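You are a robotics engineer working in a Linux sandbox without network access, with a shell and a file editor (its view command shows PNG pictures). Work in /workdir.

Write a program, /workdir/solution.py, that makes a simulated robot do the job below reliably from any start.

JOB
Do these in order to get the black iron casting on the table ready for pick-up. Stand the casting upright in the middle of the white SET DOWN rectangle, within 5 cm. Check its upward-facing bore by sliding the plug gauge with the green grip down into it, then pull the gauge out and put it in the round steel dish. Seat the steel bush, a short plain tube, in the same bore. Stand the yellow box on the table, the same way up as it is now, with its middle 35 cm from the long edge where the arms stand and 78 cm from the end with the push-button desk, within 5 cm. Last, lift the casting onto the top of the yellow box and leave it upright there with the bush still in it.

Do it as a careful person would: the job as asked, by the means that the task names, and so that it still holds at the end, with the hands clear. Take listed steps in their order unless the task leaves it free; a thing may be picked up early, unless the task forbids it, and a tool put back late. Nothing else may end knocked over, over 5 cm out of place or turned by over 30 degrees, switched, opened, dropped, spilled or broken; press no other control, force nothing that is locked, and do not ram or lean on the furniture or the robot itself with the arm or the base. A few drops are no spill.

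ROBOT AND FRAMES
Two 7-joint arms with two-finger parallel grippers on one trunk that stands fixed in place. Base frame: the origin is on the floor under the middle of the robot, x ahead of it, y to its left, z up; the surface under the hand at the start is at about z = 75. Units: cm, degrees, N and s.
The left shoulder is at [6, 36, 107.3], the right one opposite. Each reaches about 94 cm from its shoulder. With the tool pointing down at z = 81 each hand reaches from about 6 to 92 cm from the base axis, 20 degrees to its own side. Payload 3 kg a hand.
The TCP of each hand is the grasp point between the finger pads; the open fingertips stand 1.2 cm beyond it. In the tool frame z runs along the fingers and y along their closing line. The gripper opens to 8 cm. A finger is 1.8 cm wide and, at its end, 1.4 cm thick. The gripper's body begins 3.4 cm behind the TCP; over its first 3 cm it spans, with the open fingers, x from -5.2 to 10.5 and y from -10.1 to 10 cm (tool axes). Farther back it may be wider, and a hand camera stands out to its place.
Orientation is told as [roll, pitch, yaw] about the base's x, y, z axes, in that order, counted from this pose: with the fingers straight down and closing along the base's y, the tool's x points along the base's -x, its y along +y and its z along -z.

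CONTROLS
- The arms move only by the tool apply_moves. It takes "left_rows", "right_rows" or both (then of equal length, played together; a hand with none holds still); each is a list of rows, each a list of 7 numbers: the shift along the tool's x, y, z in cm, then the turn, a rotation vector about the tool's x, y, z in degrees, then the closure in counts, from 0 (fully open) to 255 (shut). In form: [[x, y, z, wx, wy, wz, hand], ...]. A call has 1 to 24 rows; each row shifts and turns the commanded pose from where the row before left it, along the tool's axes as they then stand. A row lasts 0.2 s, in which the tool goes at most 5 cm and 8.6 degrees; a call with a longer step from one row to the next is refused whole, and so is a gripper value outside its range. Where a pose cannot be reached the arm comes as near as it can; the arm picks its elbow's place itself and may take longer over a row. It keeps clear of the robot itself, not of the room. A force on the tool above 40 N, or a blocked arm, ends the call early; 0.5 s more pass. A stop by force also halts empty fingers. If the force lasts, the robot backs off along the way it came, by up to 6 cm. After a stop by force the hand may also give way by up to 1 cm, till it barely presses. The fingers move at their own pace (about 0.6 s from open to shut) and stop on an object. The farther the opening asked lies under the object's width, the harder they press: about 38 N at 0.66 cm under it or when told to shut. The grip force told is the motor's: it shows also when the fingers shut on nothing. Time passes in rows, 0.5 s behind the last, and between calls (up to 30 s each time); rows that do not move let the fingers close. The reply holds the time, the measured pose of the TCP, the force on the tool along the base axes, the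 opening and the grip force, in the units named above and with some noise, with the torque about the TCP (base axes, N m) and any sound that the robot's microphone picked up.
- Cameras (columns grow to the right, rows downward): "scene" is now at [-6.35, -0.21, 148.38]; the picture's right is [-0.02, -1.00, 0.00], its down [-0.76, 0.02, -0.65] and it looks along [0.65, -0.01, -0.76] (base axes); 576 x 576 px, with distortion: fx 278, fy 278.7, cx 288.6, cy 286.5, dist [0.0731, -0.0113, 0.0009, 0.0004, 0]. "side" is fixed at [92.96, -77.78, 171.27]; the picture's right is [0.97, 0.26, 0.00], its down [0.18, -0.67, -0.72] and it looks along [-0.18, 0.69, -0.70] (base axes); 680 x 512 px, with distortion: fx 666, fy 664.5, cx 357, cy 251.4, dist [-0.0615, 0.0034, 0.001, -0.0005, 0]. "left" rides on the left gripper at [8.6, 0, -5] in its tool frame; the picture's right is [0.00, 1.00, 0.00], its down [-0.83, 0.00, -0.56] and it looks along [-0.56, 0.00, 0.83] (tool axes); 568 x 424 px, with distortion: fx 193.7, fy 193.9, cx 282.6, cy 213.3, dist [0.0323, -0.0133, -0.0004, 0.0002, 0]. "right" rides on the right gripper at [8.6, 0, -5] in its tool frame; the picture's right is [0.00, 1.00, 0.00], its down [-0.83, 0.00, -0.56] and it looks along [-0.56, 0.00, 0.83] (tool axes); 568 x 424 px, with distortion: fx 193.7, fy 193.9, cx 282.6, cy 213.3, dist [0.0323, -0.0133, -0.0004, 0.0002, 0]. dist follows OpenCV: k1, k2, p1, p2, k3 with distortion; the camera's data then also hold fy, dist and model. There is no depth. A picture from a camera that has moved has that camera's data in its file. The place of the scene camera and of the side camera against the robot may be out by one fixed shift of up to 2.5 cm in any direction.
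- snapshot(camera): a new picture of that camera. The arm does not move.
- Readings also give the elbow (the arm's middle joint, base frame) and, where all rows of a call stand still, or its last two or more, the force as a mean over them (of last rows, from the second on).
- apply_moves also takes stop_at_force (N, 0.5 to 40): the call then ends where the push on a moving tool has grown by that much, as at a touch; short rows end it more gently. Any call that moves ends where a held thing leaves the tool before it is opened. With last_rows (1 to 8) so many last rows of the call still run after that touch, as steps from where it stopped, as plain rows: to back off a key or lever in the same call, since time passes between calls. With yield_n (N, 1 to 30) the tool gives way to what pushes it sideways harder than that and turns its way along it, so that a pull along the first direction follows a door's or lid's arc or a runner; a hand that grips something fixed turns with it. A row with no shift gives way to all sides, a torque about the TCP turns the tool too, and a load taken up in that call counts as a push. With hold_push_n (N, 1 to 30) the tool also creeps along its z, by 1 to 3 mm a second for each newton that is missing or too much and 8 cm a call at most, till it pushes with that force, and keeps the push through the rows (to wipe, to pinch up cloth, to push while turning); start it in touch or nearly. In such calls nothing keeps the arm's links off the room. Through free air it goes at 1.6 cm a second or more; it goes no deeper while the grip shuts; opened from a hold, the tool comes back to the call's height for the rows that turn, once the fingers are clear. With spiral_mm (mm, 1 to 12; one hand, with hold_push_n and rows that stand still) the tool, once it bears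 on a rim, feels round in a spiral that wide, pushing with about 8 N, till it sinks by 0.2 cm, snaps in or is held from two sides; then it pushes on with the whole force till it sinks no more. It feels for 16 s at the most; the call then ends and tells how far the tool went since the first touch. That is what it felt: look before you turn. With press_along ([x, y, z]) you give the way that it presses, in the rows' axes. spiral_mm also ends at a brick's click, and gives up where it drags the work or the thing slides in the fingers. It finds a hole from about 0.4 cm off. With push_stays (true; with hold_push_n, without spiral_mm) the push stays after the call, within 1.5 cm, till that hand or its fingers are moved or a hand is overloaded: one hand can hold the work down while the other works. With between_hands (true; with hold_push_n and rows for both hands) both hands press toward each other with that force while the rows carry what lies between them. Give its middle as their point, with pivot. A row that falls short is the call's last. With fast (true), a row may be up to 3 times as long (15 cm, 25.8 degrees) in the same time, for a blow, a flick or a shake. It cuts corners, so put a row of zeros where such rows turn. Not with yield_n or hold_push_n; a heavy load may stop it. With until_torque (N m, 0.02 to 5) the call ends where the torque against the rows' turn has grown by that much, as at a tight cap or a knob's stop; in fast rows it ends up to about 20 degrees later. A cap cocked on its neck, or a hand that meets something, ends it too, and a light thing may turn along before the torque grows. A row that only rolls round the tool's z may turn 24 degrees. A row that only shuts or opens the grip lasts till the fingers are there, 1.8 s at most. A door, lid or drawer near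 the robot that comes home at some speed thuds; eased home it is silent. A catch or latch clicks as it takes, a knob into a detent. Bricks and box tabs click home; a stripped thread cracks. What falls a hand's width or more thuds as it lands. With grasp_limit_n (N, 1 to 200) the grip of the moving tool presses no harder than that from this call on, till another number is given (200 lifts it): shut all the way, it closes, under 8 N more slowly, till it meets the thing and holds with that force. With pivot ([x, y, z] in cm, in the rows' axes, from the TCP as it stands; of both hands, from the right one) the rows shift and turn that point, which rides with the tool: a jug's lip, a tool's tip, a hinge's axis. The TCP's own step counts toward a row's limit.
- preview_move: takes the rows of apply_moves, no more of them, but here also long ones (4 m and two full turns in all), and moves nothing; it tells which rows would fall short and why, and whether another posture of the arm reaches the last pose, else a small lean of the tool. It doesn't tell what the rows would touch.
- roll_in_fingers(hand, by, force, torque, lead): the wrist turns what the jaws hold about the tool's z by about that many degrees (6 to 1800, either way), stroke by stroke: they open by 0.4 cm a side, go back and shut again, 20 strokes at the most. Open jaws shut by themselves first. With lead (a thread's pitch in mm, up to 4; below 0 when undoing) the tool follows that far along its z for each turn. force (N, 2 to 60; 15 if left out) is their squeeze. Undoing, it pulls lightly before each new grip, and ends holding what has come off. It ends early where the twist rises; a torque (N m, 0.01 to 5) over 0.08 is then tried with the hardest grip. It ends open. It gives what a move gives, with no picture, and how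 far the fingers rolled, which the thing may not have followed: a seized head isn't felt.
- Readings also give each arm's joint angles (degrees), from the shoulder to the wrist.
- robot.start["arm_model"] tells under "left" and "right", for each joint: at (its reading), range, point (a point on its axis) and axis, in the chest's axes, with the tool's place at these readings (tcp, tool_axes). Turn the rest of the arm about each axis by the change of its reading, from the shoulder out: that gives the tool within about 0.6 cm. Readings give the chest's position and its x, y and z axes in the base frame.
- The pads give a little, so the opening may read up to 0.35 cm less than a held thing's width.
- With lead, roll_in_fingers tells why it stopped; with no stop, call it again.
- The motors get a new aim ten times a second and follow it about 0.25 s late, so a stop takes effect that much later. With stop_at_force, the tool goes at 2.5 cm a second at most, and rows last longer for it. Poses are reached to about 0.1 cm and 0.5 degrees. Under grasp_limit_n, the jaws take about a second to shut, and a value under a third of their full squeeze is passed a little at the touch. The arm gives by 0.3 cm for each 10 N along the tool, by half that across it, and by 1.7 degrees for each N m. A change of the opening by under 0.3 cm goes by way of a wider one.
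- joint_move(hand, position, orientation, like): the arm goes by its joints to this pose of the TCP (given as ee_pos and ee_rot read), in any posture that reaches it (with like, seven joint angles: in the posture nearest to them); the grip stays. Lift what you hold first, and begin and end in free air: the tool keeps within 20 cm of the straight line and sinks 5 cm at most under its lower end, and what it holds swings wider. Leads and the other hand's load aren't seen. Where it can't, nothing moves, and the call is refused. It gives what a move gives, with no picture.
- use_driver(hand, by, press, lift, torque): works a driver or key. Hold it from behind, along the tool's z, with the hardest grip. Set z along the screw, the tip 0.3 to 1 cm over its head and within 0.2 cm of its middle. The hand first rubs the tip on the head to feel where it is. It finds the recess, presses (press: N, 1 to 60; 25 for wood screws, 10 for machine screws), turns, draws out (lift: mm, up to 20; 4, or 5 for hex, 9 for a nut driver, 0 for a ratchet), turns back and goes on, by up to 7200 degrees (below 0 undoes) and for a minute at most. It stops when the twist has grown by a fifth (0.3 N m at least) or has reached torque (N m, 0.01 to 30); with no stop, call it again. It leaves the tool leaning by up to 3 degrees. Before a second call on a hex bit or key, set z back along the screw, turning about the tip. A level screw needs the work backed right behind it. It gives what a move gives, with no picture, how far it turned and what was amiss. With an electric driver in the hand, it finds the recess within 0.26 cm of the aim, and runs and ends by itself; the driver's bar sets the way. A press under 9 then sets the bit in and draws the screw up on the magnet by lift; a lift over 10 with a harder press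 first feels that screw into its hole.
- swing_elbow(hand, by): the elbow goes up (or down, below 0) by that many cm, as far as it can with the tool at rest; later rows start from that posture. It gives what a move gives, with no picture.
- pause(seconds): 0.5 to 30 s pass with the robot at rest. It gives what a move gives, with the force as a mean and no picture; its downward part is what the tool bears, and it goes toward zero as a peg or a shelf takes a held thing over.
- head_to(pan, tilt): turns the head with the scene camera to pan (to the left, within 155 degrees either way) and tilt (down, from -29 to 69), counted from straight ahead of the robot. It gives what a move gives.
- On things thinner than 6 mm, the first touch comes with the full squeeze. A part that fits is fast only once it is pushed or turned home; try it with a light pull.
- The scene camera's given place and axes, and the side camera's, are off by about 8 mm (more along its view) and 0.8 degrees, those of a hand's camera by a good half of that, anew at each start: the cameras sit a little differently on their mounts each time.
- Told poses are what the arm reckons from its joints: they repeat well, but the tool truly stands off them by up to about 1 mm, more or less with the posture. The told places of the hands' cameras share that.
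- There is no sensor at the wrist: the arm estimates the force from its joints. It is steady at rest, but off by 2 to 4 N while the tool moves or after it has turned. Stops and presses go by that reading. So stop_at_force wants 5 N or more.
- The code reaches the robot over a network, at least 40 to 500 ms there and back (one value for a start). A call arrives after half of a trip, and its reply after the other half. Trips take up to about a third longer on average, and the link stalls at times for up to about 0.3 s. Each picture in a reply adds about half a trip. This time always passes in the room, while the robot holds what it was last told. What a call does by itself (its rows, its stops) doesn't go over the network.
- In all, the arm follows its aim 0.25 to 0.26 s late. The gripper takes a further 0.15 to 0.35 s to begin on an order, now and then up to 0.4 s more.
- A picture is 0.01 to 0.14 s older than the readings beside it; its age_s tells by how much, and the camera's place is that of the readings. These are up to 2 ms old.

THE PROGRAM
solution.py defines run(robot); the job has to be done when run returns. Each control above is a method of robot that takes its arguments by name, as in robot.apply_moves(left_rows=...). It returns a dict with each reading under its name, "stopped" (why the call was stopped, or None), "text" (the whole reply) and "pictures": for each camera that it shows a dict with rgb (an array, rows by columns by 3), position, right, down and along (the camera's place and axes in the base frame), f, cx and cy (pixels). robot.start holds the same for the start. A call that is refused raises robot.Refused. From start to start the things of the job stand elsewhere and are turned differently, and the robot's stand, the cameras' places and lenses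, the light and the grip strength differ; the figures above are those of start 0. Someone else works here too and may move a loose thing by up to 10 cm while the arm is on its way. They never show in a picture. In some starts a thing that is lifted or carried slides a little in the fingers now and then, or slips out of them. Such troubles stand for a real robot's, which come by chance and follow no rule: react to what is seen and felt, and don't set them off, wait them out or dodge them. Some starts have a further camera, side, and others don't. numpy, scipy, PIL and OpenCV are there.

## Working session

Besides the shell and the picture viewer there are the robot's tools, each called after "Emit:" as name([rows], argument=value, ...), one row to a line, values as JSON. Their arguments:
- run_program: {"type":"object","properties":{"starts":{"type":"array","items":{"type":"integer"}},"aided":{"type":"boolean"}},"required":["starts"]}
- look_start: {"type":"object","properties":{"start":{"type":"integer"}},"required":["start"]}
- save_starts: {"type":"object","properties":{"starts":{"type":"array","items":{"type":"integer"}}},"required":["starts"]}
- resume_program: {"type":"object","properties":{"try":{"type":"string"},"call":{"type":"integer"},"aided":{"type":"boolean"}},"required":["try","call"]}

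Start 0 reads:
clock: 0.0
left_ee_pos: [59.29, 17.6, 119.06]
left_ee_rot: [0.0, 0.0, 0.0]
left_wrist_force: [0.0, 0.0, 0.0]
left_torque: [0.0, 0.0, 0.0]
left_gripper_width: 8.0
left_finger_force: 0.2
left_joint angles: [14.1, 0.1, 4.9, 100.7, 0.0, 79.1, 19.1]
left_elbow: [13.9, 33.29, 138.91]
right_ee_pos: [46.83, -26.47, 117.47]
right_ee_rot: [0.0, -0.1, -0.1]
right_wrist_force: [0.0, 0.0, 0.0]
right_torque: [0.0, 0.0, 0.0]
right_gripper_width: 8.0
right_finger_force: 0.0
right_joint angles: [5.6, -25.7, 6.3, 129.4, 2.8, 76.1, 10.6]
right_elbow: [-0.41, -35.73, 139.3]
chest position: [0.0, 0.01, 107.28]
chest axes: [[1.0, 0.0, 0.0], [0.0, 1.0, 0.0], [0.0, 0.0, 1.0]]
head pan, tilt: [-1.2, 49.5]
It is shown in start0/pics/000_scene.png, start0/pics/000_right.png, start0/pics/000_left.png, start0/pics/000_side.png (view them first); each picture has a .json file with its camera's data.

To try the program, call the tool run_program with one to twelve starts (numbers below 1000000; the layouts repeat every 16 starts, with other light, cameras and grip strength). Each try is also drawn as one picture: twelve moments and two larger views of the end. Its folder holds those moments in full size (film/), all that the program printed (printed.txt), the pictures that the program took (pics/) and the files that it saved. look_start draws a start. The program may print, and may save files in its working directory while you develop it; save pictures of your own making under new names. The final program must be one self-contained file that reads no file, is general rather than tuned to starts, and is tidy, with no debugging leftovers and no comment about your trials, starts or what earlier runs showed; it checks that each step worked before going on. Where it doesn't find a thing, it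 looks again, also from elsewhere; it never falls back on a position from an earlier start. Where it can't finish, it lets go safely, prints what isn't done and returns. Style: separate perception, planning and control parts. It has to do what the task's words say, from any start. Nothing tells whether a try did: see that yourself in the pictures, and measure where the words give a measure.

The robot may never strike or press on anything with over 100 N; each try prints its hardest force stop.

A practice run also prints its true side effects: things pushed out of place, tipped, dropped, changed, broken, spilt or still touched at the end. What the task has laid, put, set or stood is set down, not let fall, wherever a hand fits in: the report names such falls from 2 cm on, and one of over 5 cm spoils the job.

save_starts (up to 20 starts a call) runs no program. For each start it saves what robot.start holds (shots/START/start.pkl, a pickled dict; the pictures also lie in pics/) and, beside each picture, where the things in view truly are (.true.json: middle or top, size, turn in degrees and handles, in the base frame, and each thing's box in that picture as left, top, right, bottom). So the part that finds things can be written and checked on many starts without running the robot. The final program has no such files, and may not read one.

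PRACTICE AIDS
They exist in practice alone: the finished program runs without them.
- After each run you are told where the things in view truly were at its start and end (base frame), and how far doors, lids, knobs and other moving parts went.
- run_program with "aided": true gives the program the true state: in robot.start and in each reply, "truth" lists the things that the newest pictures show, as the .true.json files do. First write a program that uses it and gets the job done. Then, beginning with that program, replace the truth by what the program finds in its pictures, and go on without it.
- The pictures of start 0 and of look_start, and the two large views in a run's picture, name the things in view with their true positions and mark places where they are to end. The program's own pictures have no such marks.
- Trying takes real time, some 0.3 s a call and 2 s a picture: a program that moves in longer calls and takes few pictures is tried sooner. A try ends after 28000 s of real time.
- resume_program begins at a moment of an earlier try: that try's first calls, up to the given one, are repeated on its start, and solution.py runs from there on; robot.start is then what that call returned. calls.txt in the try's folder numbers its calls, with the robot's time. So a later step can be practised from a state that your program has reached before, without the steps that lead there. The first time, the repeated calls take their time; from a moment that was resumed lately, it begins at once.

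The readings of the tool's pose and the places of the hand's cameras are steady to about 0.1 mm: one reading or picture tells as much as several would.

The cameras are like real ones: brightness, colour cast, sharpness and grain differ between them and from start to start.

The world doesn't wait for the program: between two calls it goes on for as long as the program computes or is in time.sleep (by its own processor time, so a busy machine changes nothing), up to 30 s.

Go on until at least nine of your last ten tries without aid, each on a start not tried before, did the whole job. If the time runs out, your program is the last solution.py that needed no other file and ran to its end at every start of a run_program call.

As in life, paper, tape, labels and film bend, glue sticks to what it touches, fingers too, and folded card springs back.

```bash
cd /workdir; ls -laR . | head -50; for f in start0/pics/*.json; do echo $f; cat $f; echo; done; nproc; free -g; python3 -c "import cv2, scipy, numpy; print(cv2.__version__, scipy.__version__, numpy.__version__)"; python3 --version; pip list 2>/dev/null
```

```text
.:
total 16
drwxr-xr-x  4 agent agent 4096 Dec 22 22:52 .
drwxr-xr-x 22 root  root  4096 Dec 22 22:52 ..
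drwxr-xr-x  2 agent agent 4096 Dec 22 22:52 pics
drwxr-xr-x  3 agent agent 4096 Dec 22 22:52 start0

./pics:
total 8
drwxr-xr-x 2 agent agent 4096 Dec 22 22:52 .
drwxr-xr-x 4 agent agent 4096 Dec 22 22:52 ..

./start0:
total 12
drwxr-xr-x 3 agent agent 4096 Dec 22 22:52 .
drwxr-xr-x 4 agent agent 4096 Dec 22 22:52 ..
drwxr-xr-x 2 agent agent 4096 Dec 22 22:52 pics

./start0/pics:
total 1652
drwxr-xr-x 2 agent agent   4096 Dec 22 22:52 .
drwxr-xr-x 3 agent agent   4096 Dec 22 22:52 ..
-rw-r--r-- 1 agent agent    273 Jan  1  1970 000_left.json
-rw-r--r-- 1 agent agent 328600 Jan  1  1970 000_left.png
-rw-r--r-- 1 agent agent    272 Jan  1  1970 000_right.json
-rw-r--r-- 1 agent agent 354801 Jan  1  1970 000_right.png
-rw-r--r-- 1 agent agent    271 Jan  1  1970 000_scene.json
-rw-r--r-- 1 agent agent 525357 Jan  1  1970 000_scene.png
-rw-r--r-- 1 agent agent    273 Jan  1  1970 000_side.json
-rw-r--r-- 1 agent agent 449120 Jan  1  1970 000_side.png
start0/pics/000_left.json
{"position": [50.75, 17.63, 124.18], "right": [0.0007, 1.0, 0.0003], "down": [0.8263, -0.0008, 0.5632], "along": [0.5632, -0.0001, -0.8263], "f": 193.7, "cx": 282.6, "cy": 213.3, "fy": 193.9, "dist": [0.0323, -0.0133, -0.0004, 0.0002, 0], "model": "radial", "age_s": 0.035}
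start0/pics/000_right.json
{"position": [38.19, -26.52, 122.46], "right": [0.002, 1.0, 0.0007], "down": [0.8249, -0.002, 0.5652], "along": [0.5652, -0.0006, -0.8249], "f": 193.7, "cx": 282.6, "cy": 213.3, "fy": 193.9, "dist": [0.0323, -0.0133, -0.0004, 0.0002, 0], "model": "radial", "age_s": 0.049}
start0/pics/000_scene.json
{"position": [-6.35, -0.21, 148.38], "right": [-0.021, -0.9998, 0.0], "down": [-0.7599, 0.016, -0.6499], "along": [0.6497, -0.0136, -0.76], "f": 278.0, "cx": 288.6, "cy": 286.5, "fy": 278.7, "dist": [0.0731, -0.0113, 0.0009, 0.0004, 0], "model": "radial", "age_s": 0.045}
start0/pics/000_side.json
{"position": [92.96, -77.78, 171.27], "right": [0.9665, 0.2566, 0.0], "down": [0.1789, -0.6738, -0.7169], "along": [-0.184, 0.6929, -0.6972], "f": 666.0, "cx": 357.0, "cy": 251.4, "fy": 664.5, "dist": [-0.0615, 0.0034, 0.001, -0.0005, 0], "model": "radial", "age_s": 0.052}
2
               total        used        free      shared  buff/cache   available
Mem:               3           0           3           0           0           3
Swap:              0           0           0
4.12.0 1.16.1 2.3.5
Python 3.13.15
```

View /workdir/start0/pics/000_scene.png

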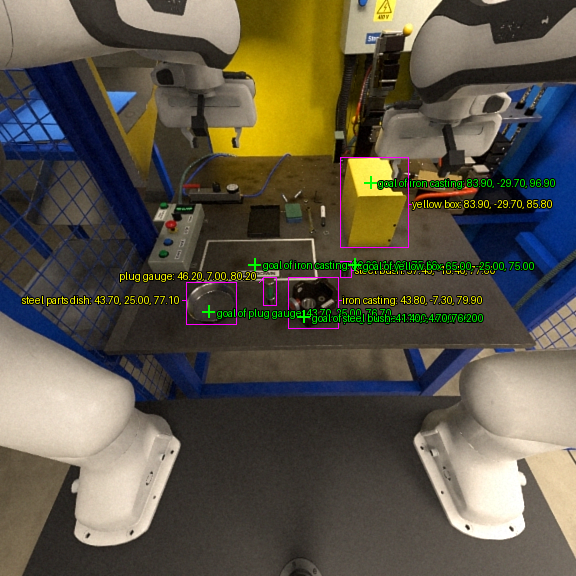

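View /workdir/start0/pics/000_right.png

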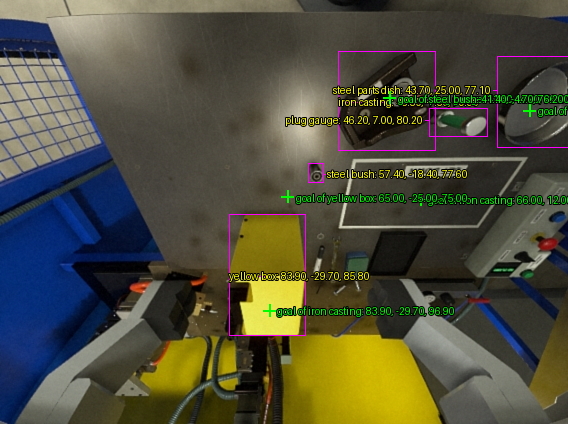

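View /workdir/start0/pics/000_left.png

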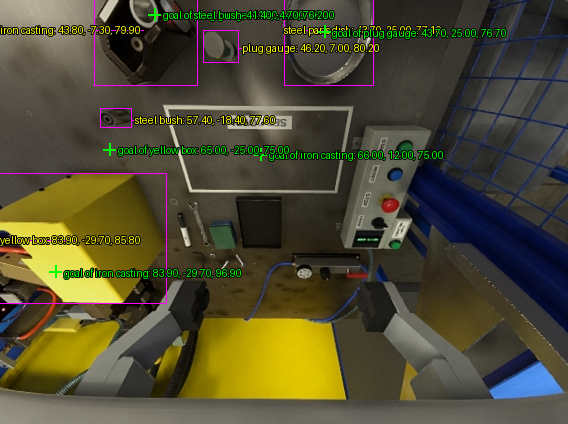

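View /workdir/start0/pics/000_side.png

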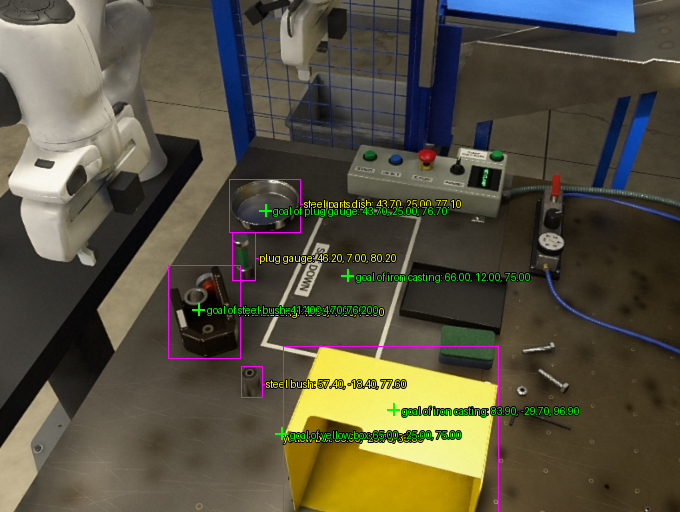

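Emit:
save_starts(starts=[0,1,2,3,4,5,6,7,8,9,10,11,12,13,14,15])

```text
shots/0: start.pkl, pics/000_scene.true.json, pics/000_right.true.json, pics/000_left.true.json, pics/000_side.true.json
shots/1: start.pkl, pics/000_scene.true.json, pics/000_right.true.json, pics/000_left.true.json, pics/000_side.true.json
shots/2: start.pkl, pics/000_scene.true.json, pics/000_right.true.json, pics/000_left.true.json, pics/000_side.true.json
shots/3: start.pkl, pics/000_scene.true.json, pics/000_right.true.json, pics/000_left.true.json, pics/000_side.true.json
shots/4: start.pkl, pics/000_scene.true.json, pics/000_right.true.json, pics/000_left.true.json, pics/000_side.true.json
shots/5: start.pkl, pics/000_scene.true.json, pics/000_right.true.json, pics/000_left.true.json, pics/000_side.true.json
shots/6: start.pkl, pics/000_scene.true.json, pics/000_right.true.json, pics/000_left.true.json, pics/000_side.true.json
shots/7: start.pkl, pics/000_scene.true.json, pics/000_right.true.json, pics/000_left.true.json, pics/000_side.true.json
shots/8: start.pkl, pics/000_scene.true.json, pics/000_right.true.json, pics/000_left.true.json, pics/000_side.true.json
shots/9: start.pkl, pics/000_scene.true.json, pics/000_right.true.json, pics/000_left.true.json, pics/000_side.true.json
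shots/10: start.pkl, pics/000_scene.true.json, pics/000_right.true.json, pics/000_left.true.json, pics/000_side.true.json
shots/11: start.pkl, pics/000_scene.true.json, pics/000_right.true.json, pics/000_left.true.json, pics/000_side.true.json
shots/12: start.pkl, pics/000_scene.true.json, pics/000_right.true.json, pics/000_left.true.json, pics/000_side.true.json
shots/13: start.pkl, pics/000_scene.true.json, pics/000_right.true.json, pics/000_left.true.json, pics/000_side.true.json
shots/14: start.pkl, pics/000_scene.true.json, pics/000_right.true.json, pics/000_left.true.json, pics/000_side.true.json
shots/15: start.pkl, pics/000_scene.true.json, pics/000_right.true.json, pics/000_left.true.json, pics/000_side.true.json
```

```bash
cd /workdir; ls -R shots/0; cat shots/0/pics/000_scene.true.json; echo; python3 -c "
import pickle, numpy as np
s=pickle.load(open('shots/0/start.pkl','rb'))
for k,v in s.items():
    if k=='pictures':
        for c,p in v.items():
            print(c,{kk:(vv if kk!='rgb' else vv.shape) for kk,vv in p.items()})
    else: print(k,':',v)
"
```

```text
shots/0:
pics
start.pkl

shots/0/pics:
000_left.json
000_left.png
000_left.true.json
000_right.json
000_right.png
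000_right.true.json
000_scene.json
000_scene.png
000_scene.true.json
000_side.json
000_side.png
000_side.true.json
{"time_s": 0.0, "things": [{"name": "iron casting", "centre": [43.8, -7.3, 79.9], "size": [15.0, 10.0, 9.9], "yaw": -53.0, "tilt": 0, "foot_top_z": [75.0, 84.9], "box": [288, 277, 338, 328]}, {"name": "fixture table set-down area", "top": [66.0, 12.0, 75.0], "size": [21.6, 42.0], "yaw": -180.0}, {"name": "plug gauge", "centre": [46.2, 7.0, 80.2], "size": [3.2, 3.2, 10.4], "yaw": 77.0, "tilt": 0, "foot_top_z": [75.0, 85.4], "box": [263, 277, 276, 305]}, {"name": "bore", "top": [41.4, -4.7, 76.2], "size": [3.1, 3.1], "yaw": -53.0}, {"name": "steel parts dish", "centre": [43.7, 25.0, 77.1], "size": [15.0, 14.6, 4.2], "yaw": 170.0, "tilt": 0, "foot_top_z": [75.0, 79.2], "box": [186, 282, 236, 324]}, {"name": "steel bush", "centre": [57.4, -18.4, 77.6], "size": [2.8, 2.8, 5.2], "yaw": 65.0, "tilt": 0, "foot_top_z": [75.0, 80.2], "box": [340, 261, 351, 277]}, {"name": "yellow box", "centre": [83.9, -29.7, 85.8], "size": [15.6, 25.0, 21.6], "yaw": 89.0, "tilt": 0, "foot_top_z": [75.0, 96.6], "box": [340, 157, 408, 247]}, {"name": "fixture table", "top": [88.0, -2.0, 75.0], "size": [60.0, 60.0], "yaw": -180.0}]}
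stopped : None
text : clock: 0.0
left_ee_pos: [59.29, 17.6, 119.06]
left_ee_rot: [0.0, 0.0, 0.0]
left_wrist_force: [0.0, 0.0, 0.0]
left_torque: [0.0, 0.0, 0.0]
left_gripper_width: 8.0
left_finger_force: 0.2
left_joint angles: [14.1, 0.1, 4.9, 100.7, 0.0, 79.1, 19.1]
left_elbow: [13.9, 33.29, 138.91]
right_ee_pos: [46.83, -26.47, 117.47]
right_ee_rot: [0.0, -0.1, -0.1]
right_wrist_force: [0.0, 0.0, 0.0]
right_torque: [0.0, 0.0, 0.0]
right_gripper_width: 8.0
right_finger_force: 0.0
right_joint angles: [5.6, -25.7, 6.3, 129.4, 2.8, 76.1, 10.6]
right_elbow: [-0.41, -35.73, 139.3]
chest position: [0.0, 0.01, 107.28]
chest axes: [[1.0, 0.0, 0.0], [0.0, 1.0, 0.0], [0.0, 0.0, 1.0]]
head pan, tilt: [-1.2, 49.5]
clock : 0.0
left_ee_pos : [59.29, 17.6, 119.06]
left_ee_rot : [0.0, 0.0, 0.0]
left_wrist_force : [0.0, 0.0, 0.0]
left_torque : [0.0, 0.0, 0.0]
left_gripper_width : 8.0
left_finger_force : 0.2
left_joint angles : [14.1, 0.1, 4.9, 100.7, 0.0, 79.1, 19.1]
left_elbow : [13.9, 33.29, 138.91]
right_ee_pos : [46.83, -26.47, 117.47]
right_ee_rot : [0.0, -0.1, -0.1]
right_wrist_force : [0.0, 0.0, 0.0]
right_torque : [0.0, 0.0, 0.0]
right_gripper_width : 8.0
right_finger_force : 0.0
right_joint angles : [5.6, -25.7, 6.3, 129.4, 2.8, 76.1, 10.6]
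right_elbow : [-0.41, -35.73, 139.3]
chest position : [0.0, 0.01, 107.28]
chest axes : [[1.0, 0.0, 0.0], [0.0, 1.0, 0.0], [0.0, 0.0, 1.0]]
head pan, tilt : [-1.2, 49.5]
scene {'position': array([ -6.35,  -0.21, 148.38]), 'right': array([-0.021 , -0.9998,  0.    ]), 'down': array([-0.7599,  0.016 , -0.6499]), 'along': array([ 0.6497, -0.0136, -0.76  ]), 'f': 278.0, 'cx': 288.6, 'cy': 286.5, 'fy': 278.7, 'dist': array([ 0.0731, -0.0113,  0.0009,  0.0004,  0.    ]), 'model': 'radial', 'age_s': 0.045, 'rgb': (576, 576, 3)}
right {'position': array([ 38.19, -26.52, 122.46]), 'right': array([2.e-03, 1.e+00, 7.e-04]), 'down': array([ 0.8249, -0.002 ,  0.5652]), 'along': array([ 5.652e-01, -6.000e-04, -8.249e-01]), 'f': 193.7, 'cx': 282.6, 'cy': 213.3, 'fy': 193.9, 'dist': array([ 0.0323, -0.0133, -0.0004,  0.0002,  0.    ]), 'model': 'radial', 'age_s': 0.049, 'rgb': (424, 568, 3)}
left {'position': array([ 50.75,  17.63, 124.18]), 'right': array([7.e-04, 1.e+00, 3.e-04]), 'down': array([ 8.263e-01, -8.000e-04,  5.632e-01]), 'along': array([ 5.632e-01, -1.000e-04, -8.263e-01]), 'f': 193.7, 'cx': 282.6, 'cy': 213.3, 'fy': 193.9, 'dist': array([ 0.0323, -0.0133, -0.0004,  0.0002,  0.    ]), 'model': 'radial', 'age_s': 0.035, 'rgb': (424, 568, 3)}
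side {'position': array([ 92.96, -77.78, 171.27]), 'right': array([0.9665, 0.2566, 0.    ]), 'down': array([ 0.1789, -0.6738, -0.7169]), 'along': array([-0.184 ,  0.6929, -0.6972]), 'f': 666.0, 'cx': 357.0, 'cy': 251.4, 'fy': 664.5, 'dist': array([-0.0615,  0.0034,  0.001 , -0.0005,  0.    ]), 'model': 'radial', 'age_s': 0.052, 'rgb': (512, 680, 3)}
arm_model : {'left': {'at': [14.12, 0.11, 4.93, 100.75, 0.0, 79.13, 19.07], 'range': [[-164.0, 164.0], [-99.0, 99.0], [-164.0, 164.0], [6.0, 174.0], [-164.0, 164.0], [-33.0, 179.0], [-209.0, 119.0]], 'point': [[6.0, 36.0, 0.0], [6.0, 36.0, 0.0], [6.06, 35.98, 31.6], [13.86, 33.29, 31.58], [50.98, 20.48, 32.45], [50.98, 20.48, 32.45], [59.29, 17.6, 21.75]], 'axis': [[0.0, 0.0, -1.0], [0.244, 0.9698, 0.0], [-0.0019, 0.0005, -1.0], [0.3264, 0.9452, -0.0002], [-0.9283, 0.3206, 0.1885], [0.3264, 0.9452, -0.0002], [0.0, 0.0002, 1.0]], 'slides': [False, False, False, False, False, False, False], 'tcp': [59.29, 17.6, 11.75], 'tool_axes': [[-1.0, -0.0004, 0.0], [-0.0004, 1.0, -0.0002], [0.0, -0.0002, -1.0]]}, 'right': {'at': [5.57, -25.71, 6.3, 129.4, 2.82, 76.08, 10.64], 'range': [[-164.0, 164.0], [-99.0, 99.0], [-164.0, 164.0], [6.0, 174.0], [-164.0, 164.0], [-33.0, 179.0], [-209.0, 119.0]], 'point': [[6.0, -36.0, 0.0], [6.0, -36.0, 0.0], [-7.65, -37.33, 28.47], [-0.38, -35.71, 32.03], [38.14, -28.11, 30.87], [38.14, -28.11, 30.87], [46.81, -26.49, 20.18]], 'axis': [[0.0, 0.0, 1.0], [-0.0971, 0.9953, 0.0], [-0.4318, -0.0421, 0.901], [-0.1949, 0.9797, -0.0476], [0.9546, 0.1783, -0.2387], [-0.1835, 0.983, 0.0001], [0.002, 0.0005, -1.0]], 'slides': [False, False, False, False, False, False, False], 'tcp': [46.83, -26.48, 10.18], 'tool_axes': [[-1.0, 0.0011, -0.002], [0.0011, 1.0, 0.0005], [0.002, 0.0005, -1.0]]}}
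```

```bash
cd /workdir; python3 -c "
import pickle, numpy as np, json
for i in range(16):
    s=pickle.load(open(f'shots/{i}/start.pkl','rb'))
    print('---',i, s['left_ee_pos'], s['right_ee_pos'], s['chest position'], s['head pan, tilt'], list(s['pictures']))
    seen={}
    for c in ['scene','side','left','right']:
        t=json.load(open(f'shots/{i}/pics/000_{c}.true.json'))
        if isinstance(t,dict): t=t.get('things',t)
        for o in t:
            o=dict(o); o.pop('box',None)
            seen.setdefault(o.get('name'),o)
    for k,v in seen.items(): print(v)
"
```

```text
--- 0 [59.29, 17.6, 119.06] [46.83, -26.47, 117.47] [0.0, 0.01, 107.28] [-1.2, 49.5] ['scene', 'right', 'left', 'side']
{'name': 'iron casting', 'centre': [43.8, -7.3, 79.9], 'size': [15.0, 10.0, 9.9], 'yaw': -53.0, 'tilt': 0, 'foot_top_z': [75.0, 84.9]}
{'name': 'fixture table set-down area', 'top': [66.0, 12.0, 75.0], 'size': [21.6, 42.0], 'yaw': -180.0}
{'name': 'plug gauge', 'centre': [46.2, 7.0, 80.2], 'size': [3.2, 3.2, 10.4], 'yaw': 77.0, 'tilt': 0, 'foot_top_z': [75.0, 85.4]}
{'name': 'bore', 'top': [41.4, -4.7, 76.2], 'size': [3.1, 3.1], 'yaw': -53.0}
{'name': 'steel parts dish', 'centre': [43.7, 25.0, 77.1], 'size': [15.0, 14.6, 4.2], 'yaw': 170.0, 'tilt': 0, 'foot_top_z': [75.0, 79.2]}
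{'name': 'steel bush', 'centre': [57.4, -18.4, 77.6], 'size': [2.8, 2.8, 5.2], 'yaw': 65.0, 'tilt': 0, 'foot_top_z': [75.0, 80.2]}
{'name': 'yellow box', 'centre': [83.9, -29.7, 85.8], 'size': [15.6, 25.0, 21.6], 'yaw': 89.0, 'tilt': 0, 'foot_top_z': [75.0, 96.6]}
{'name': 'fixture table', 'top': [88.0, -2.0, 75.0], 'size': [60.0, 60.0], 'yaw': -180.0}
--- 1 [53.98, 17.26, 123.33] [53.75, -29.33, 125.76] [-0.0, -0.0, 107.32] [-3.6, 45.5] ['scene', 'right', 'left', 'side']
{'name': 'iron casting', 'centre': [53.2, -23.8, 79.9], 'size': [15.0, 10.0, 9.9], 'yaw': -111.0, 'tilt': 0, 'foot_top_z': [75.0, 84.9]}
{'name': 'fixture table set-down area', 'top': [66.0, 12.0, 75.0], 'size': [21.6, 42.0], 'yaw': -180.0}
{'name': 'plug gauge', 'centre': [45.0, 11.5, 80.2], 'size': [3.2, 3.2, 10.4], 'yaw': 77.0, 'tilt': 0, 'foot_top_z': [75.0, 85.4]}
{'name': 'bore', 'top': [54.1, -20.4, 76.2], 'size': [3.1, 3.1], 'yaw': -111.0}
{'name': 'steel parts dish', 'centre': [41.0, 28.8, 77.1], 'size': [15.0, 14.6, 4.2], 'yaw': -31.0, 'tilt': 0, 'foot_top_z': [75.0, 79.2]}
{'name': 'steel bush', 'centre': [75.6, -13.7, 77.6], 'size': [2.8, 2.8, 5.2], 'yaw': 36.0, 'tilt': 0, 'foot_top_z': [75.0, 80.2]}
{'name': 'yellow box', 'centre': [78.0, -32.6, 85.8], 'size': [15.6, 25.0, 21.6], 'yaw': 0.0, 'tilt': 0, 'foot_top_z': [75.0, 96.6]}
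{'name': 'fixture table', 'top': [88.0, -2.0, 75.0], 'size': [60.0, 60.0], 'yaw': -180.0}
--- 2 [62.5, 21.33, 122.18] [46.41, -23.03, 126.27] [0.01, -0.0, 107.29] [0.6, 38.4] ['scene', 'right', 'left', 'side']
{'name': 'iron casting', 'centre': [51.6, -10.9, 79.9], 'size': [15.0, 10.0, 9.9], 'yaw': 166.0, 'tilt': 0, 'foot_top_z': [75.0, 84.9]}
{'name': 'fixture table set-down area', 'top': [66.0, 12.0, 75.0], 'size': [21.6, 42.0], 'yaw': 180.0}
{'name': 'plug gauge', 'centre': [49.6, 17.7, 80.2], 'size': [3.2, 3.2, 10.4], 'yaw': -98.0, 'tilt': 0, 'foot_top_z': [75.0, 85.4]}
{'name': 'bore', 'top': [55.1, -11.4, 76.2], 'size': [3.1, 3.1], 'yaw': 166.0}
{'name': 'steel parts dish', 'centre': [45.5, 31.0, 77.1], 'size': [15.0, 14.6, 4.2], 'yaw': -124.0, 'tilt': 0, 'foot_top_z': [75.0, 79.2]}
{'name': 'steel bush', 'centre': [68.2, -1.4, 77.6], 'size': [2.8, 2.8, 5.2], 'yaw': -152.0, 'tilt': 0, 'foot_top_z': [75.0, 80.2]}
{'name': 'yellow box', 'centre': [83.0, -36.9, 85.8], 'size': [15.6, 25.0, 21.6], 'yaw': 2.0, 'tilt': 0, 'foot_top_z': [75.0, 96.6]}
{'name': 'fixture table', 'top': [88.0, -2.0, 75.0], 'size': [60.0, 60.0], 'yaw': 180.0}
--- 3 [55.59, 6.55, 125.25] [45.94, -31.06, 122.08] [-0.01, -0.0, 107.29] [1.3, 44.9] ['scene', 'right', 'left', 'side']
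{'name': 'iron casting', 'centre': [50.4, -27.7, 79.9], 'size': [15.0, 10.0, 9.9], 'yaw': 81.0, 'tilt': 0, 'foot_top_z': [75.0, 84.9]}
{'name': 'fixture table set-down area', 'top': [61.0, 17.0, 75.0], 'size': [21.6, 42.0], 'yaw': -180.0}
{'name': 'plug gauge', 'centre': [46.6, 7.5, 80.2], 'size': [3.2, 3.2, 10.4], 'yaw': 87.0, 'tilt': 0, 'foot_top_z': [75.0, 85.4]}
{'name': 'bore', 'top': [50.3, -31.2, 76.2], 'size': [3.1, 3.1], 'yaw': 81.0}
{'name': 'steel parts dish', 'centre': [32.7, 10.7, 77.1], 'size': [15.0, 14.6, 4.2], 'yaw': -153.0, 'tilt': 0, 'foot_top_z': [75.0, 79.2]}
{'name': 'steel bush', 'centre': [58.8, 2.7, 77.6], 'size': [2.8, 2.8, 5.2], 'yaw': 114.0, 'tilt': 0, 'foot_top_z': [75.0, 80.2]}
{'name': 'yellow box', 'centre': [73.0, -28.4, 85.8], 'size': [15.6, 25.0, 21.6], 'yaw': 0.0, 'tilt': 0, 'foot_top_z': [75.0, 96.6]}
{'name': 'fixture table', 'top': [83.0, 3.0, 75.0], 'size': [60.0, 60.0], 'yaw': -180.0}
--- 4 [57.18, 14.18, 119.79] [59.31, -31.06, 127.22] [-0.0, 0.0, 107.29] [1.5, 49.6] ['scene', 'right', 'left', 'side']
{'name': 'iron casting', 'centre': [36.1, -23.7, 79.9], 'size': [15.0, 10.0, 9.9], 'yaw': 27.0, 'tilt': 0, 'foot_top_z': [75.0, 84.9]}
{'name': 'fixture table set-down area', 'top': [61.0, 17.0, 75.0], 'size': [21.6, 42.0], 'yaw': 180.0}
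{'name': 'plug gauge', 'centre': [44.5, 17.2, 80.2], 'size': [3.2, 3.2, 10.4], 'yaw': -153.0, 'tilt': 0, 'foot_top_z': [75.0, 85.4]}
{'name': 'bore', 'top': [33.1, -25.6, 76.2], 'size': [3.1, 3.1], 'yaw': 27.0}
{'name': 'steel parts dish', 'centre': [37.5, 30.6, 77.1], 'size': [15.0, 14.6, 4.2], 'yaw': -178.0, 'tilt': 0, 'foot_top_z': [75.0, 79.2]}
{'name': 'steel bush', 'centre': [71.7, -6.2, 77.6], 'size': [2.8, 2.8, 5.2], 'yaw': 110.0, 'tilt': 0, 'foot_top_z': [75.0, 80.2]}
{'name': 'yellow box', 'centre': [71.9, -29.0, 85.8], 'size': [15.6, 25.0, 21.6], 'yaw': -1.0, 'tilt': 0, 'foot_top_z': [75.0, 96.6]}
{'name': 'fixture table', 'top': [83.0, 3.0, 75.0], 'size': [60.0, 60.0], 'yaw': 180.0}
--- 5 [58.23, 28.24, 123.72] [45.63, -16.55, 127.74] [0.0, -0.0, 107.31] [2.0, 52.6] ['scene', 'right', 'left', 'side']
{'name': 'iron casting', 'centre': [46.3, 7.2, 79.9], 'size': [15.0, 10.0, 9.9], 'yaw': -100.0, 'tilt': 0, 'foot_top_z': [75.0, 84.9]}
{'name': 'fixture table set-down area', 'top': [61.0, 22.0, 75.0], 'size': [21.6, 42.0], 'yaw': 180.0}
{'name': 'plug gauge', 'centre': [34.0, 2.5, 80.2], 'size': [3.2, 3.2, 10.4], 'yaw': -103.0, 'tilt': 0, 'foot_top_z': [75.0, 85.4]}
{'name': 'bore', 'top': [46.5, 10.7, 76.2], 'size': [3.1, 3.1], 'yaw': -100.0}
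{'name': 'steel parts dish', 'centre': [32.4, 25.5, 77.1], 'size': [15.0, 14.6, 4.2], 'yaw': -91.0, 'tilt': 0, 'foot_top_z': [75.0, 79.2]}
{'name': 'steel bush', 'centre': [78.3, 3.0, 77.6], 'size': [2.8, 2.8, 5.2], 'yaw': 69.0, 'tilt': 0, 'foot_top_z': [75.0, 80.2]}
{'name': 'yellow box', 'centre': [81.4, -34.9, 85.8], 'size': [15.6, 25.0, 21.6], 'yaw': 180.0, 'tilt': 0, 'foot_top_z': [75.0, 96.6]}
{'name': 'fixture table', 'top': [83.0, 8.0, 75.0], 'size': [60.0, 60.0], 'yaw': 180.0}
--- 6 [51.17, 11.91, 126.35] [61.7, -32.05, 121.47] [0.01, -0.01, 107.3] [-3.1, 45.6] ['scene', 'right', 'left', 'side']
{'name': 'iron casting', 'centre': [43.0, -6.2, 79.9], 'size': [15.0, 10.0, 9.9], 'yaw': -90.0, 'tilt': 0, 'foot_top_z': [75.0, 84.9]}
{'name': 'fixture table set-down area', 'top': [61.0, 12.0, 75.0], 'size': [21.6, 42.0], 'yaw': 180.0}
{'name': 'plug gauge', 'centre': [50.4, 16.0, 80.2], 'size': [3.2, 3.2, 10.4], 'yaw': -73.0, 'tilt': 0, 'foot_top_z': [75.0, 85.4]}
{'name': 'bore', 'top': [42.6, -2.7, 76.2], 'size': [3.1, 3.1], 'yaw': -90.0}
{'name': 'steel parts dish', 'centre': [34.1, 26.5, 77.1], 'size': [15.0, 14.6, 4.2], 'yaw': -142.0, 'tilt': 0, 'foot_top_z': [75.0, 79.2]}
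{'name': 'steel bush', 'centre': [68.5, -4.2, 77.6], 'size': [2.8, 2.8, 5.2], 'yaw': -22.0, 'tilt': 0, 'foot_top_z': [75.0, 80.2]}
{'name': 'yellow box', 'centre': [73.0, -27.2, 85.8], 'size': [15.6, 25.0, 21.6], 'yaw': 0.0, 'tilt': 0, 'foot_top_z': [75.0, 96.6]}
{'name': 'fixture table', 'top': [83.0, -2.0, 75.0], 'size': [60.0, 60.0], 'yaw': 180.0}
--- 7 [58.14, 15.11, 117.62] [52.94, -31.0, 120.92] [0.0, 0.01, 107.29] [5.6, 45.0] ['scene', 'right', 'left', 'side']
{'name': 'iron casting', 'centre': [44.9, -9.5, 79.9], 'size': [15.0, 10.0, 9.9], 'yaw': 142.0, 'tilt': 0, 'foot_top_z': [75.0, 84.9]}
{'name': 'fixture table set-down area', 'top': [56.0, 12.0, 75.0], 'size': [21.6, 42.0], 'yaw': -180.0}
{'name': 'plug gauge', 'centre': [43.0, 16.0, 80.2], 'size': [3.2, 3.2, 10.4], 'yaw': -154.0, 'tilt': 0, 'foot_top_z': [75.0, 85.4]}
{'name': 'bore', 'top': [47.9, -11.3, 76.2], 'size': [3.1, 3.1], 'yaw': 142.0}
{'name': 'steel parts dish', 'centre': [37.7, 41.4, 77.1], 'size': [15.0, 14.6, 4.2], 'yaw': -42.0, 'tilt': 0, 'foot_top_z': [75.0, 79.2]}
{'name': 'steel bush', 'centre': [61.2, -10.3, 77.6], 'size': [2.8, 2.8, 5.2], 'yaw': -88.0, 'tilt': 0, 'foot_top_z': [75.0, 80.2]}
{'name': 'yellow box', 'centre': [68.0, -27.8, 85.8], 'size': [15.6, 25.0, 21.6], 'yaw': 0.0, 'tilt': 0, 'foot_top_z': [75.0, 96.6]}
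{'name': 'fixture table', 'top': [78.0, -2.0, 75.0], 'size': [60.0, 60.0], 'yaw': -180.0}
--- 8 [60.83, 19.58, 126.97] [53.88, -34.41, 121.83] [0.01, -0.01, 107.31] [6.2, 48.4] ['scene', 'right', 'left', 'side']
{'name': 'iron casting', 'centre': [48.2, -22.1, 79.9], 'size': [15.0, 10.0, 9.9], 'yaw': -63.0, 'tilt': 0, 'foot_top_z': [75.0, 84.9]}
{'name': 'fixture table set-down area', 'top': [66.0, 17.0, 75.0], 'size': [21.6, 42.0], 'yaw': -180.0}
{'name': 'plug gauge', 'centre': [53.0, 12.1, 80.2], 'size': [3.2, 3.2, 10.4], 'yaw': 135.0, 'tilt': 0, 'foot_top_z': [75.0, 85.4]}
{'name': 'bore', 'top': [46.3, -19.1, 76.2], 'size': [3.1, 3.1], 'yaw': -63.0}
{'name': 'steel parts dish', 'centre': [48.0, 30.8, 77.1], 'size': [15.0, 14.6, 4.2], 'yaw': 91.0, 'tilt': 0, 'foot_top_z': [75.0, 79.2]}
{'name': 'steel bush', 'centre': [70.6, -8.5, 77.6], 'size': [2.8, 2.8, 5.2], 'yaw': 40.0, 'tilt': 0, 'foot_top_z': [75.0, 80.2]}
{'name': 'yellow box', 'centre': [84.4, -37.0, 85.8], 'size': [15.6, 25.0, 21.6], 'yaw': 91.0, 'tilt': 0, 'foot_top_z': [75.0, 96.6]}
{'name': 'fixture table', 'top': [88.0, 3.0, 75.0], 'size': [60.0, 60.0], 'yaw': -180.0}
--- 9 [64.37, 23.89, 120.36] [60.45, -17.43, 124.34] [0.02, -0.01, 107.28] [8.9, 49.5] ['scene', 'right', 'left', 'side']
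{'name': 'iron casting', 'centre': [36.9, -3.8, 79.9], 'size': [15.0, 10.0, 9.9], 'yaw': 178.0, 'tilt': 0, 'foot_top_z': [75.0, 84.9]}
{'name': 'fixture table set-down area', 'top': [56.0, 22.0, 75.0], 'size': [21.6, 42.0], 'yaw': 180.0}
{'name': 'plug gauge', 'centre': [45.7, 19.5, 80.2], 'size': [3.2, 3.2, 10.4], 'yaw': -179.0, 'tilt': 0, 'foot_top_z': [75.0, 85.4]}
{'name': 'bore', 'top': [40.4, -3.5, 76.2], 'size': [3.1, 3.1], 'yaw': 178.0}
{'name': 'steel parts dish', 'centre': [38.4, 41.8, 77.1], 'size': [15.0, 14.6, 4.2], 'yaw': -133.0, 'tilt': 0, 'foot_top_z': [75.0, 79.2]}
{'name': 'steel bush', 'centre': [54.3, -3.5, 77.6], 'size': [2.8, 2.8, 5.2], 'yaw': -121.0, 'tilt': 0, 'foot_top_z': [75.0, 80.2]}
{'name': 'yellow box', 'centre': [68.0, -19.1, 85.8], 'size': [15.6, 25.0, 21.6], 'yaw': 0.0, 'tilt': 0, 'foot_top_z': [75.0, 96.6]}
{'name': 'fixture table', 'top': [78.0, 8.0, 75.0], 'size': [60.0, 60.0], 'yaw': 180.0}
--- 10 [64.12, 19.03, 117.73] [54.82, -34.57, 120.65] [0.0, -0.01, 107.3] [-2.1, 48.9] ['scene', 'right', 'left', 'side']
{'name': 'iron casting', 'centre': [46.0, -18.0, 79.9], 'size': [15.0, 10.0, 9.9], 'yaw': 29.0, 'tilt': 0, 'foot_top_z': [75.0, 84.9]}
{'name': 'fixture table set-down area', 'top': [61.0, 22.0, 75.0], 'size': [21.6, 42.0], 'yaw': -180.0}
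{'name': 'plug gauge', 'centre': [50.7, 7.9, 80.2], 'size': [3.2, 3.2, 10.4], 'yaw': 46.0, 'tilt': 0, 'foot_top_z': [75.0, 85.4]}
{'name': 'bore', 'top': [43.1, -20.1, 76.2], 'size': [3.1, 3.1], 'yaw': 29.0}
{'name': 'steel parts dish', 'centre': [40.1, 26.6, 77.1], 'size': [15.0, 14.6, 4.2], 'yaw': 42.0, 'tilt': 0, 'foot_top_z': [75.0, 79.2]}
{'name': 'steel bush', 'centre': [61.0, -9.2, 77.6], 'size': [2.8, 2.8, 5.2], 'yaw': 58.0, 'tilt': 0, 'foot_top_z': [75.0, 80.2]}
{'name': 'yellow box', 'centre': [69.4, -35.1, 85.8], 'size': [15.6, 25.0, 21.6], 'yaw': 88.0, 'tilt': 0, 'foot_top_z': [75.0, 96.6]}
{'name': 'fixture table', 'top': [83.0, 8.0, 75.0], 'size': [60.0, 60.0], 'yaw': -180.0}
--- 11 [59.26, 24.53, 119.48] [61.98, -30.41, 125.92] [0.01, 0.01, 107.3] [-2.1, 50.6] ['scene', 'right', 'left', 'side']
{'name': 'iron casting', 'centre': [49.4, -5.0, 79.9], 'size': [15.0, 10.0, 9.9], 'yaw': -96.0, 'tilt': 0, 'foot_top_z': [75.0, 84.9]}
{'name': 'fixture table set-down area', 'top': [61.0, 17.0, 75.0], 'size': [21.6, 42.0], 'yaw': -180.0}
{'name': 'plug gauge', 'centre': [39.8, 5.9, 80.2], 'size': [3.2, 3.2, 10.4], 'yaw': 63.0, 'tilt': 0, 'foot_top_z': [75.0, 85.4]}
{'name': 'bore', 'top': [49.4, -1.5, 76.2], 'size': [3.1, 3.1], 'yaw': -96.0}
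{'name': 'steel parts dish', 'centre': [33.2, 25.6, 77.1], 'size': [15.0, 14.6, 4.2], 'yaw': 96.0, 'tilt': 0, 'foot_top_z': [75.0, 79.2]}
{'name': 'steel bush', 'centre': [76.1, 1.4, 77.6], 'size': [2.8, 2.8, 5.2], 'yaw': -154.0, 'tilt': 0, 'foot_top_z': [75.0, 80.2]}
{'name': 'yellow box', 'centre': [73.0, -27.2, 85.8], 'size': [15.6, 25.0, 21.6], 'yaw': 0.0, 'tilt': 0, 'foot_top_z': [75.0, 96.6]}
{'name': 'fixture table', 'top': [83.0, 3.0, 75.0], 'size': [60.0, 60.0], 'yaw': -180.0}
{'name': 'red emergency stop', 'centre': [70.5, 48.7, 83.6], 'handles': [[70.5, 48.7, 84.1]], 'moves': 'slides', 'axis': [0.0, 0.0, -1.0], 'now': 0.0, 'shut_open': [0.0, 0.8]}
{'name': 'outer green start button', 'centre': [57.5, 48.7, 81.8], 'handles': [[57.5, 48.7, 82.2]], 'moves': 'slides', 'axis': [0.0, 0.0, -1.0], 'now': -0.0, 'shut_open': [0.0, 0.4]}
--- 12 [66.32, 18.64, 118.58] [46.77, -28.0, 123.94] [0.01, -0.0, 107.3] [8.4, 51.3] ['scene', 'right', 'left', 'side']
{'name': 'iron casting', 'centre': [43.7, -19.3, 79.9], 'size': [15.0, 10.0, 9.9], 'yaw': 73.0, 'tilt': 0, 'foot_top_z': [75.0, 84.9]}
{'name': 'fixture table set-down area', 'top': [71.0, 27.0, 75.0], 'size': [21.6, 42.0], 'yaw': -180.0}
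{'name': 'plug gauge', 'centre': [55.9, 11.2, 80.2], 'size': [3.2, 3.2, 10.4], 'yaw': -93.0, 'tilt': 0, 'foot_top_z': [75.0, 85.4]}
{'name': 'bore', 'top': [43.1, -22.8, 76.2], 'size': [3.1, 3.1], 'yaw': 73.0}
{'name': 'steel parts dish', 'centre': [44.9, 28.4, 77.1], 'size': [15.0, 14.6, 4.2], 'yaw': -143.0, 'tilt': 0, 'foot_top_z': [75.0, 79.2]}
{'name': 'steel bush', 'centre': [70.9, 8.6, 77.6], 'size': [2.8, 2.8, 5.2], 'yaw': 75.0, 'tilt': 0, 'foot_top_z': [75.0, 80.2]}
{'name': 'yellow box', 'centre': [83.0, -29.4, 85.8], 'size': [15.6, 25.0, 21.6], 'yaw': 0.0, 'tilt': 0, 'foot_top_z': [75.0, 96.6]}
{'name': 'fixture table', 'top': [93.0, 13.0, 75.0], 'size': [60.0, 60.0], 'yaw': -180.0}
--- 13 [53.05, 27.7, 123.23] [58.36, -25.66, 119.05] [0.0, 0.01, 107.29] [3.9, 53.9] ['scene', 'right', 'left', 'side']
{'name': 'iron casting', 'centre': [34.4, -5.4, 79.9], 'size': [15.0, 10.0, 9.9], 'yaw': -75.0, 'tilt': 0, 'foot_top_z': [75.0, 84.9]}
{'name': 'fixture table set-down area', 'top': [61.0, 27.0, 75.0], 'size': [21.6, 42.0], 'yaw': 180.0}
{'name': 'plug gauge', 'centre': [46.1, 13.7, 80.2], 'size': [3.2, 3.2, 10.4], 'yaw': 92.0, 'tilt': 0, 'foot_top_z': [75.0, 85.4]}
{'name': 'bore', 'top': [33.1, -2.1, 76.2], 'size': [3.1, 3.1], 'yaw': -75.0}
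{'name': 'steel parts dish', 'centre': [36.5, 30.7, 77.1], 'size': [15.0, 14.6, 4.2], 'yaw': 38.0, 'tilt': 0, 'foot_top_z': [75.0, 79.2]}
{'name': 'steel bush', 'centre': [53.8, -0.8, 77.6], 'size': [2.8, 2.8, 5.2], 'yaw': 43.0, 'tilt': 0, 'foot_top_z': [75.0, 80.2]}
{'name': 'yellow box', 'centre': [74.2, -24.7, 85.8], 'size': [15.6, 25.0, 21.6], 'yaw': -92.0, 'tilt': 0, 'foot_top_z': [75.0, 96.6]}
{'name': 'fixture table', 'top': [83.0, 13.0, 75.0], 'size': [60.0, 60.0], 'yaw': 180.0}
--- 14 [56.9, 18.33, 121.23] [59.4, -27.03, 126.76] [0.0, 0.01, 107.3] [8.7, 41.2] ['scene', 'right', 'left', 'side']
{'name': 'iron casting', 'centre': [39.1, -4.5, 79.9], 'size': [15.0, 10.0, 9.9], 'yaw': 96.0, 'tilt': 0, 'foot_top_z': [75.0, 84.9]}
{'name': 'fixture table set-down area', 'top': [61.0, 17.0, 75.0], 'size': [21.6, 42.0], 'yaw': -180.0}
{'name': 'plug gauge', 'centre': [46.4, 21.3, 80.2], 'size': [3.2, 3.2, 10.4], 'yaw': -131.0, 'tilt': 0, 'foot_top_z': [75.0, 85.4]}
{'name': 'bore', 'top': [39.9, -7.9, 76.2], 'size': [3.1, 3.1], 'yaw': 96.0}
{'name': 'steel parts dish', 'centre': [35.2, 41.1, 77.1], 'size': [15.0, 14.6, 4.2], 'yaw': -135.0, 'tilt': 0, 'foot_top_z': [75.0, 79.2]}
{'name': 'steel bush', 'centre': [68.7, -2.3, 77.6], 'size': [2.8, 2.8, 5.2], 'yaw': -22.0, 'tilt': 0, 'foot_top_z': [75.0, 80.2]}
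{'name': 'yellow box', 'centre': [81.7, -30.1, 85.8], 'size': [15.6, 25.0, 21.6], 'yaw': -91.0, 'tilt': 0, 'foot_top_z': [75.0, 96.6]}
{'name': 'fixture table', 'top': [83.0, 3.0, 75.0], 'size': [60.0, 60.0], 'yaw': -180.0}
--- 15 [55.91, 23.63, 126.78] [53.77, -19.24, 118.86] [-0.0, 0.0, 107.29] [6.8, 51.9] ['scene', 'right', 'left', 'side']
{'name': 'iron casting', 'centre': [36.1, 0.6, 79.9], 'size': [15.0, 10.0, 9.9], 'yaw': 82.0, 'tilt': 0, 'foot_top_z': [75.0, 84.9]}
{'name': 'fixture table set-down area', 'top': [61.0, 22.0, 75.0], 'size': [21.6, 42.0], 'yaw': 180.0}
{'name': 'plug gauge', 'centre': [38.6, 19.6, 80.2], 'size': [3.2, 3.2, 10.4], 'yaw': 150.0, 'tilt': 0, 'foot_top_z': [75.0, 85.4]}
{'name': 'bore', 'top': [36.0, -2.9, 76.2], 'size': [3.1, 3.1], 'yaw': 82.0}
{'name': 'steel parts dish', 'centre': [37.0, 34.2, 77.1], 'size': [15.0, 14.6, 4.2], 'yaw': 121.0, 'tilt': 0, 'foot_top_z': [75.0, 79.2]}
{'name': 'steel bush', 'centre': [53.8, -10.3, 77.6], 'size': [2.8, 2.8, 5.2], 'yaw': -44.0, 'tilt': 0, 'foot_top_z': [75.0, 80.2]}
{'name': 'yellow box', 'centre': [82.9, -31.1, 85.8], 'size': [15.6, 25.0, 21.6], 'yaw': 179.0, 'tilt': 0, 'foot_top_z': [75.0, 96.6]}
{'name': 'fixture table', 'top': [83.0, 8.0, 75.0], 'size': [60.0, 60.0], 'yaw': 180.0}
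```

```bash
cd /workdir; mkdir -p v; python3 -c "
import cv2, numpy as np
for g in range(4):
    ims=[]
    for i in range(4*g,4*g+4):
        im=cv2.imread(f'shots/{i}/pics/000_side.png'); im=cv2.resize(im,(680,512)); cv2.putText(im,str(i),(10,30),0,1,(0,0,255),2); ims.append(im)
    cv2.imwrite(f'v/side{g}.png',np.vstack([np.hstack(ims[:2]),np.hstack(ims[2:])]))
"
```

```text
(no output)
```

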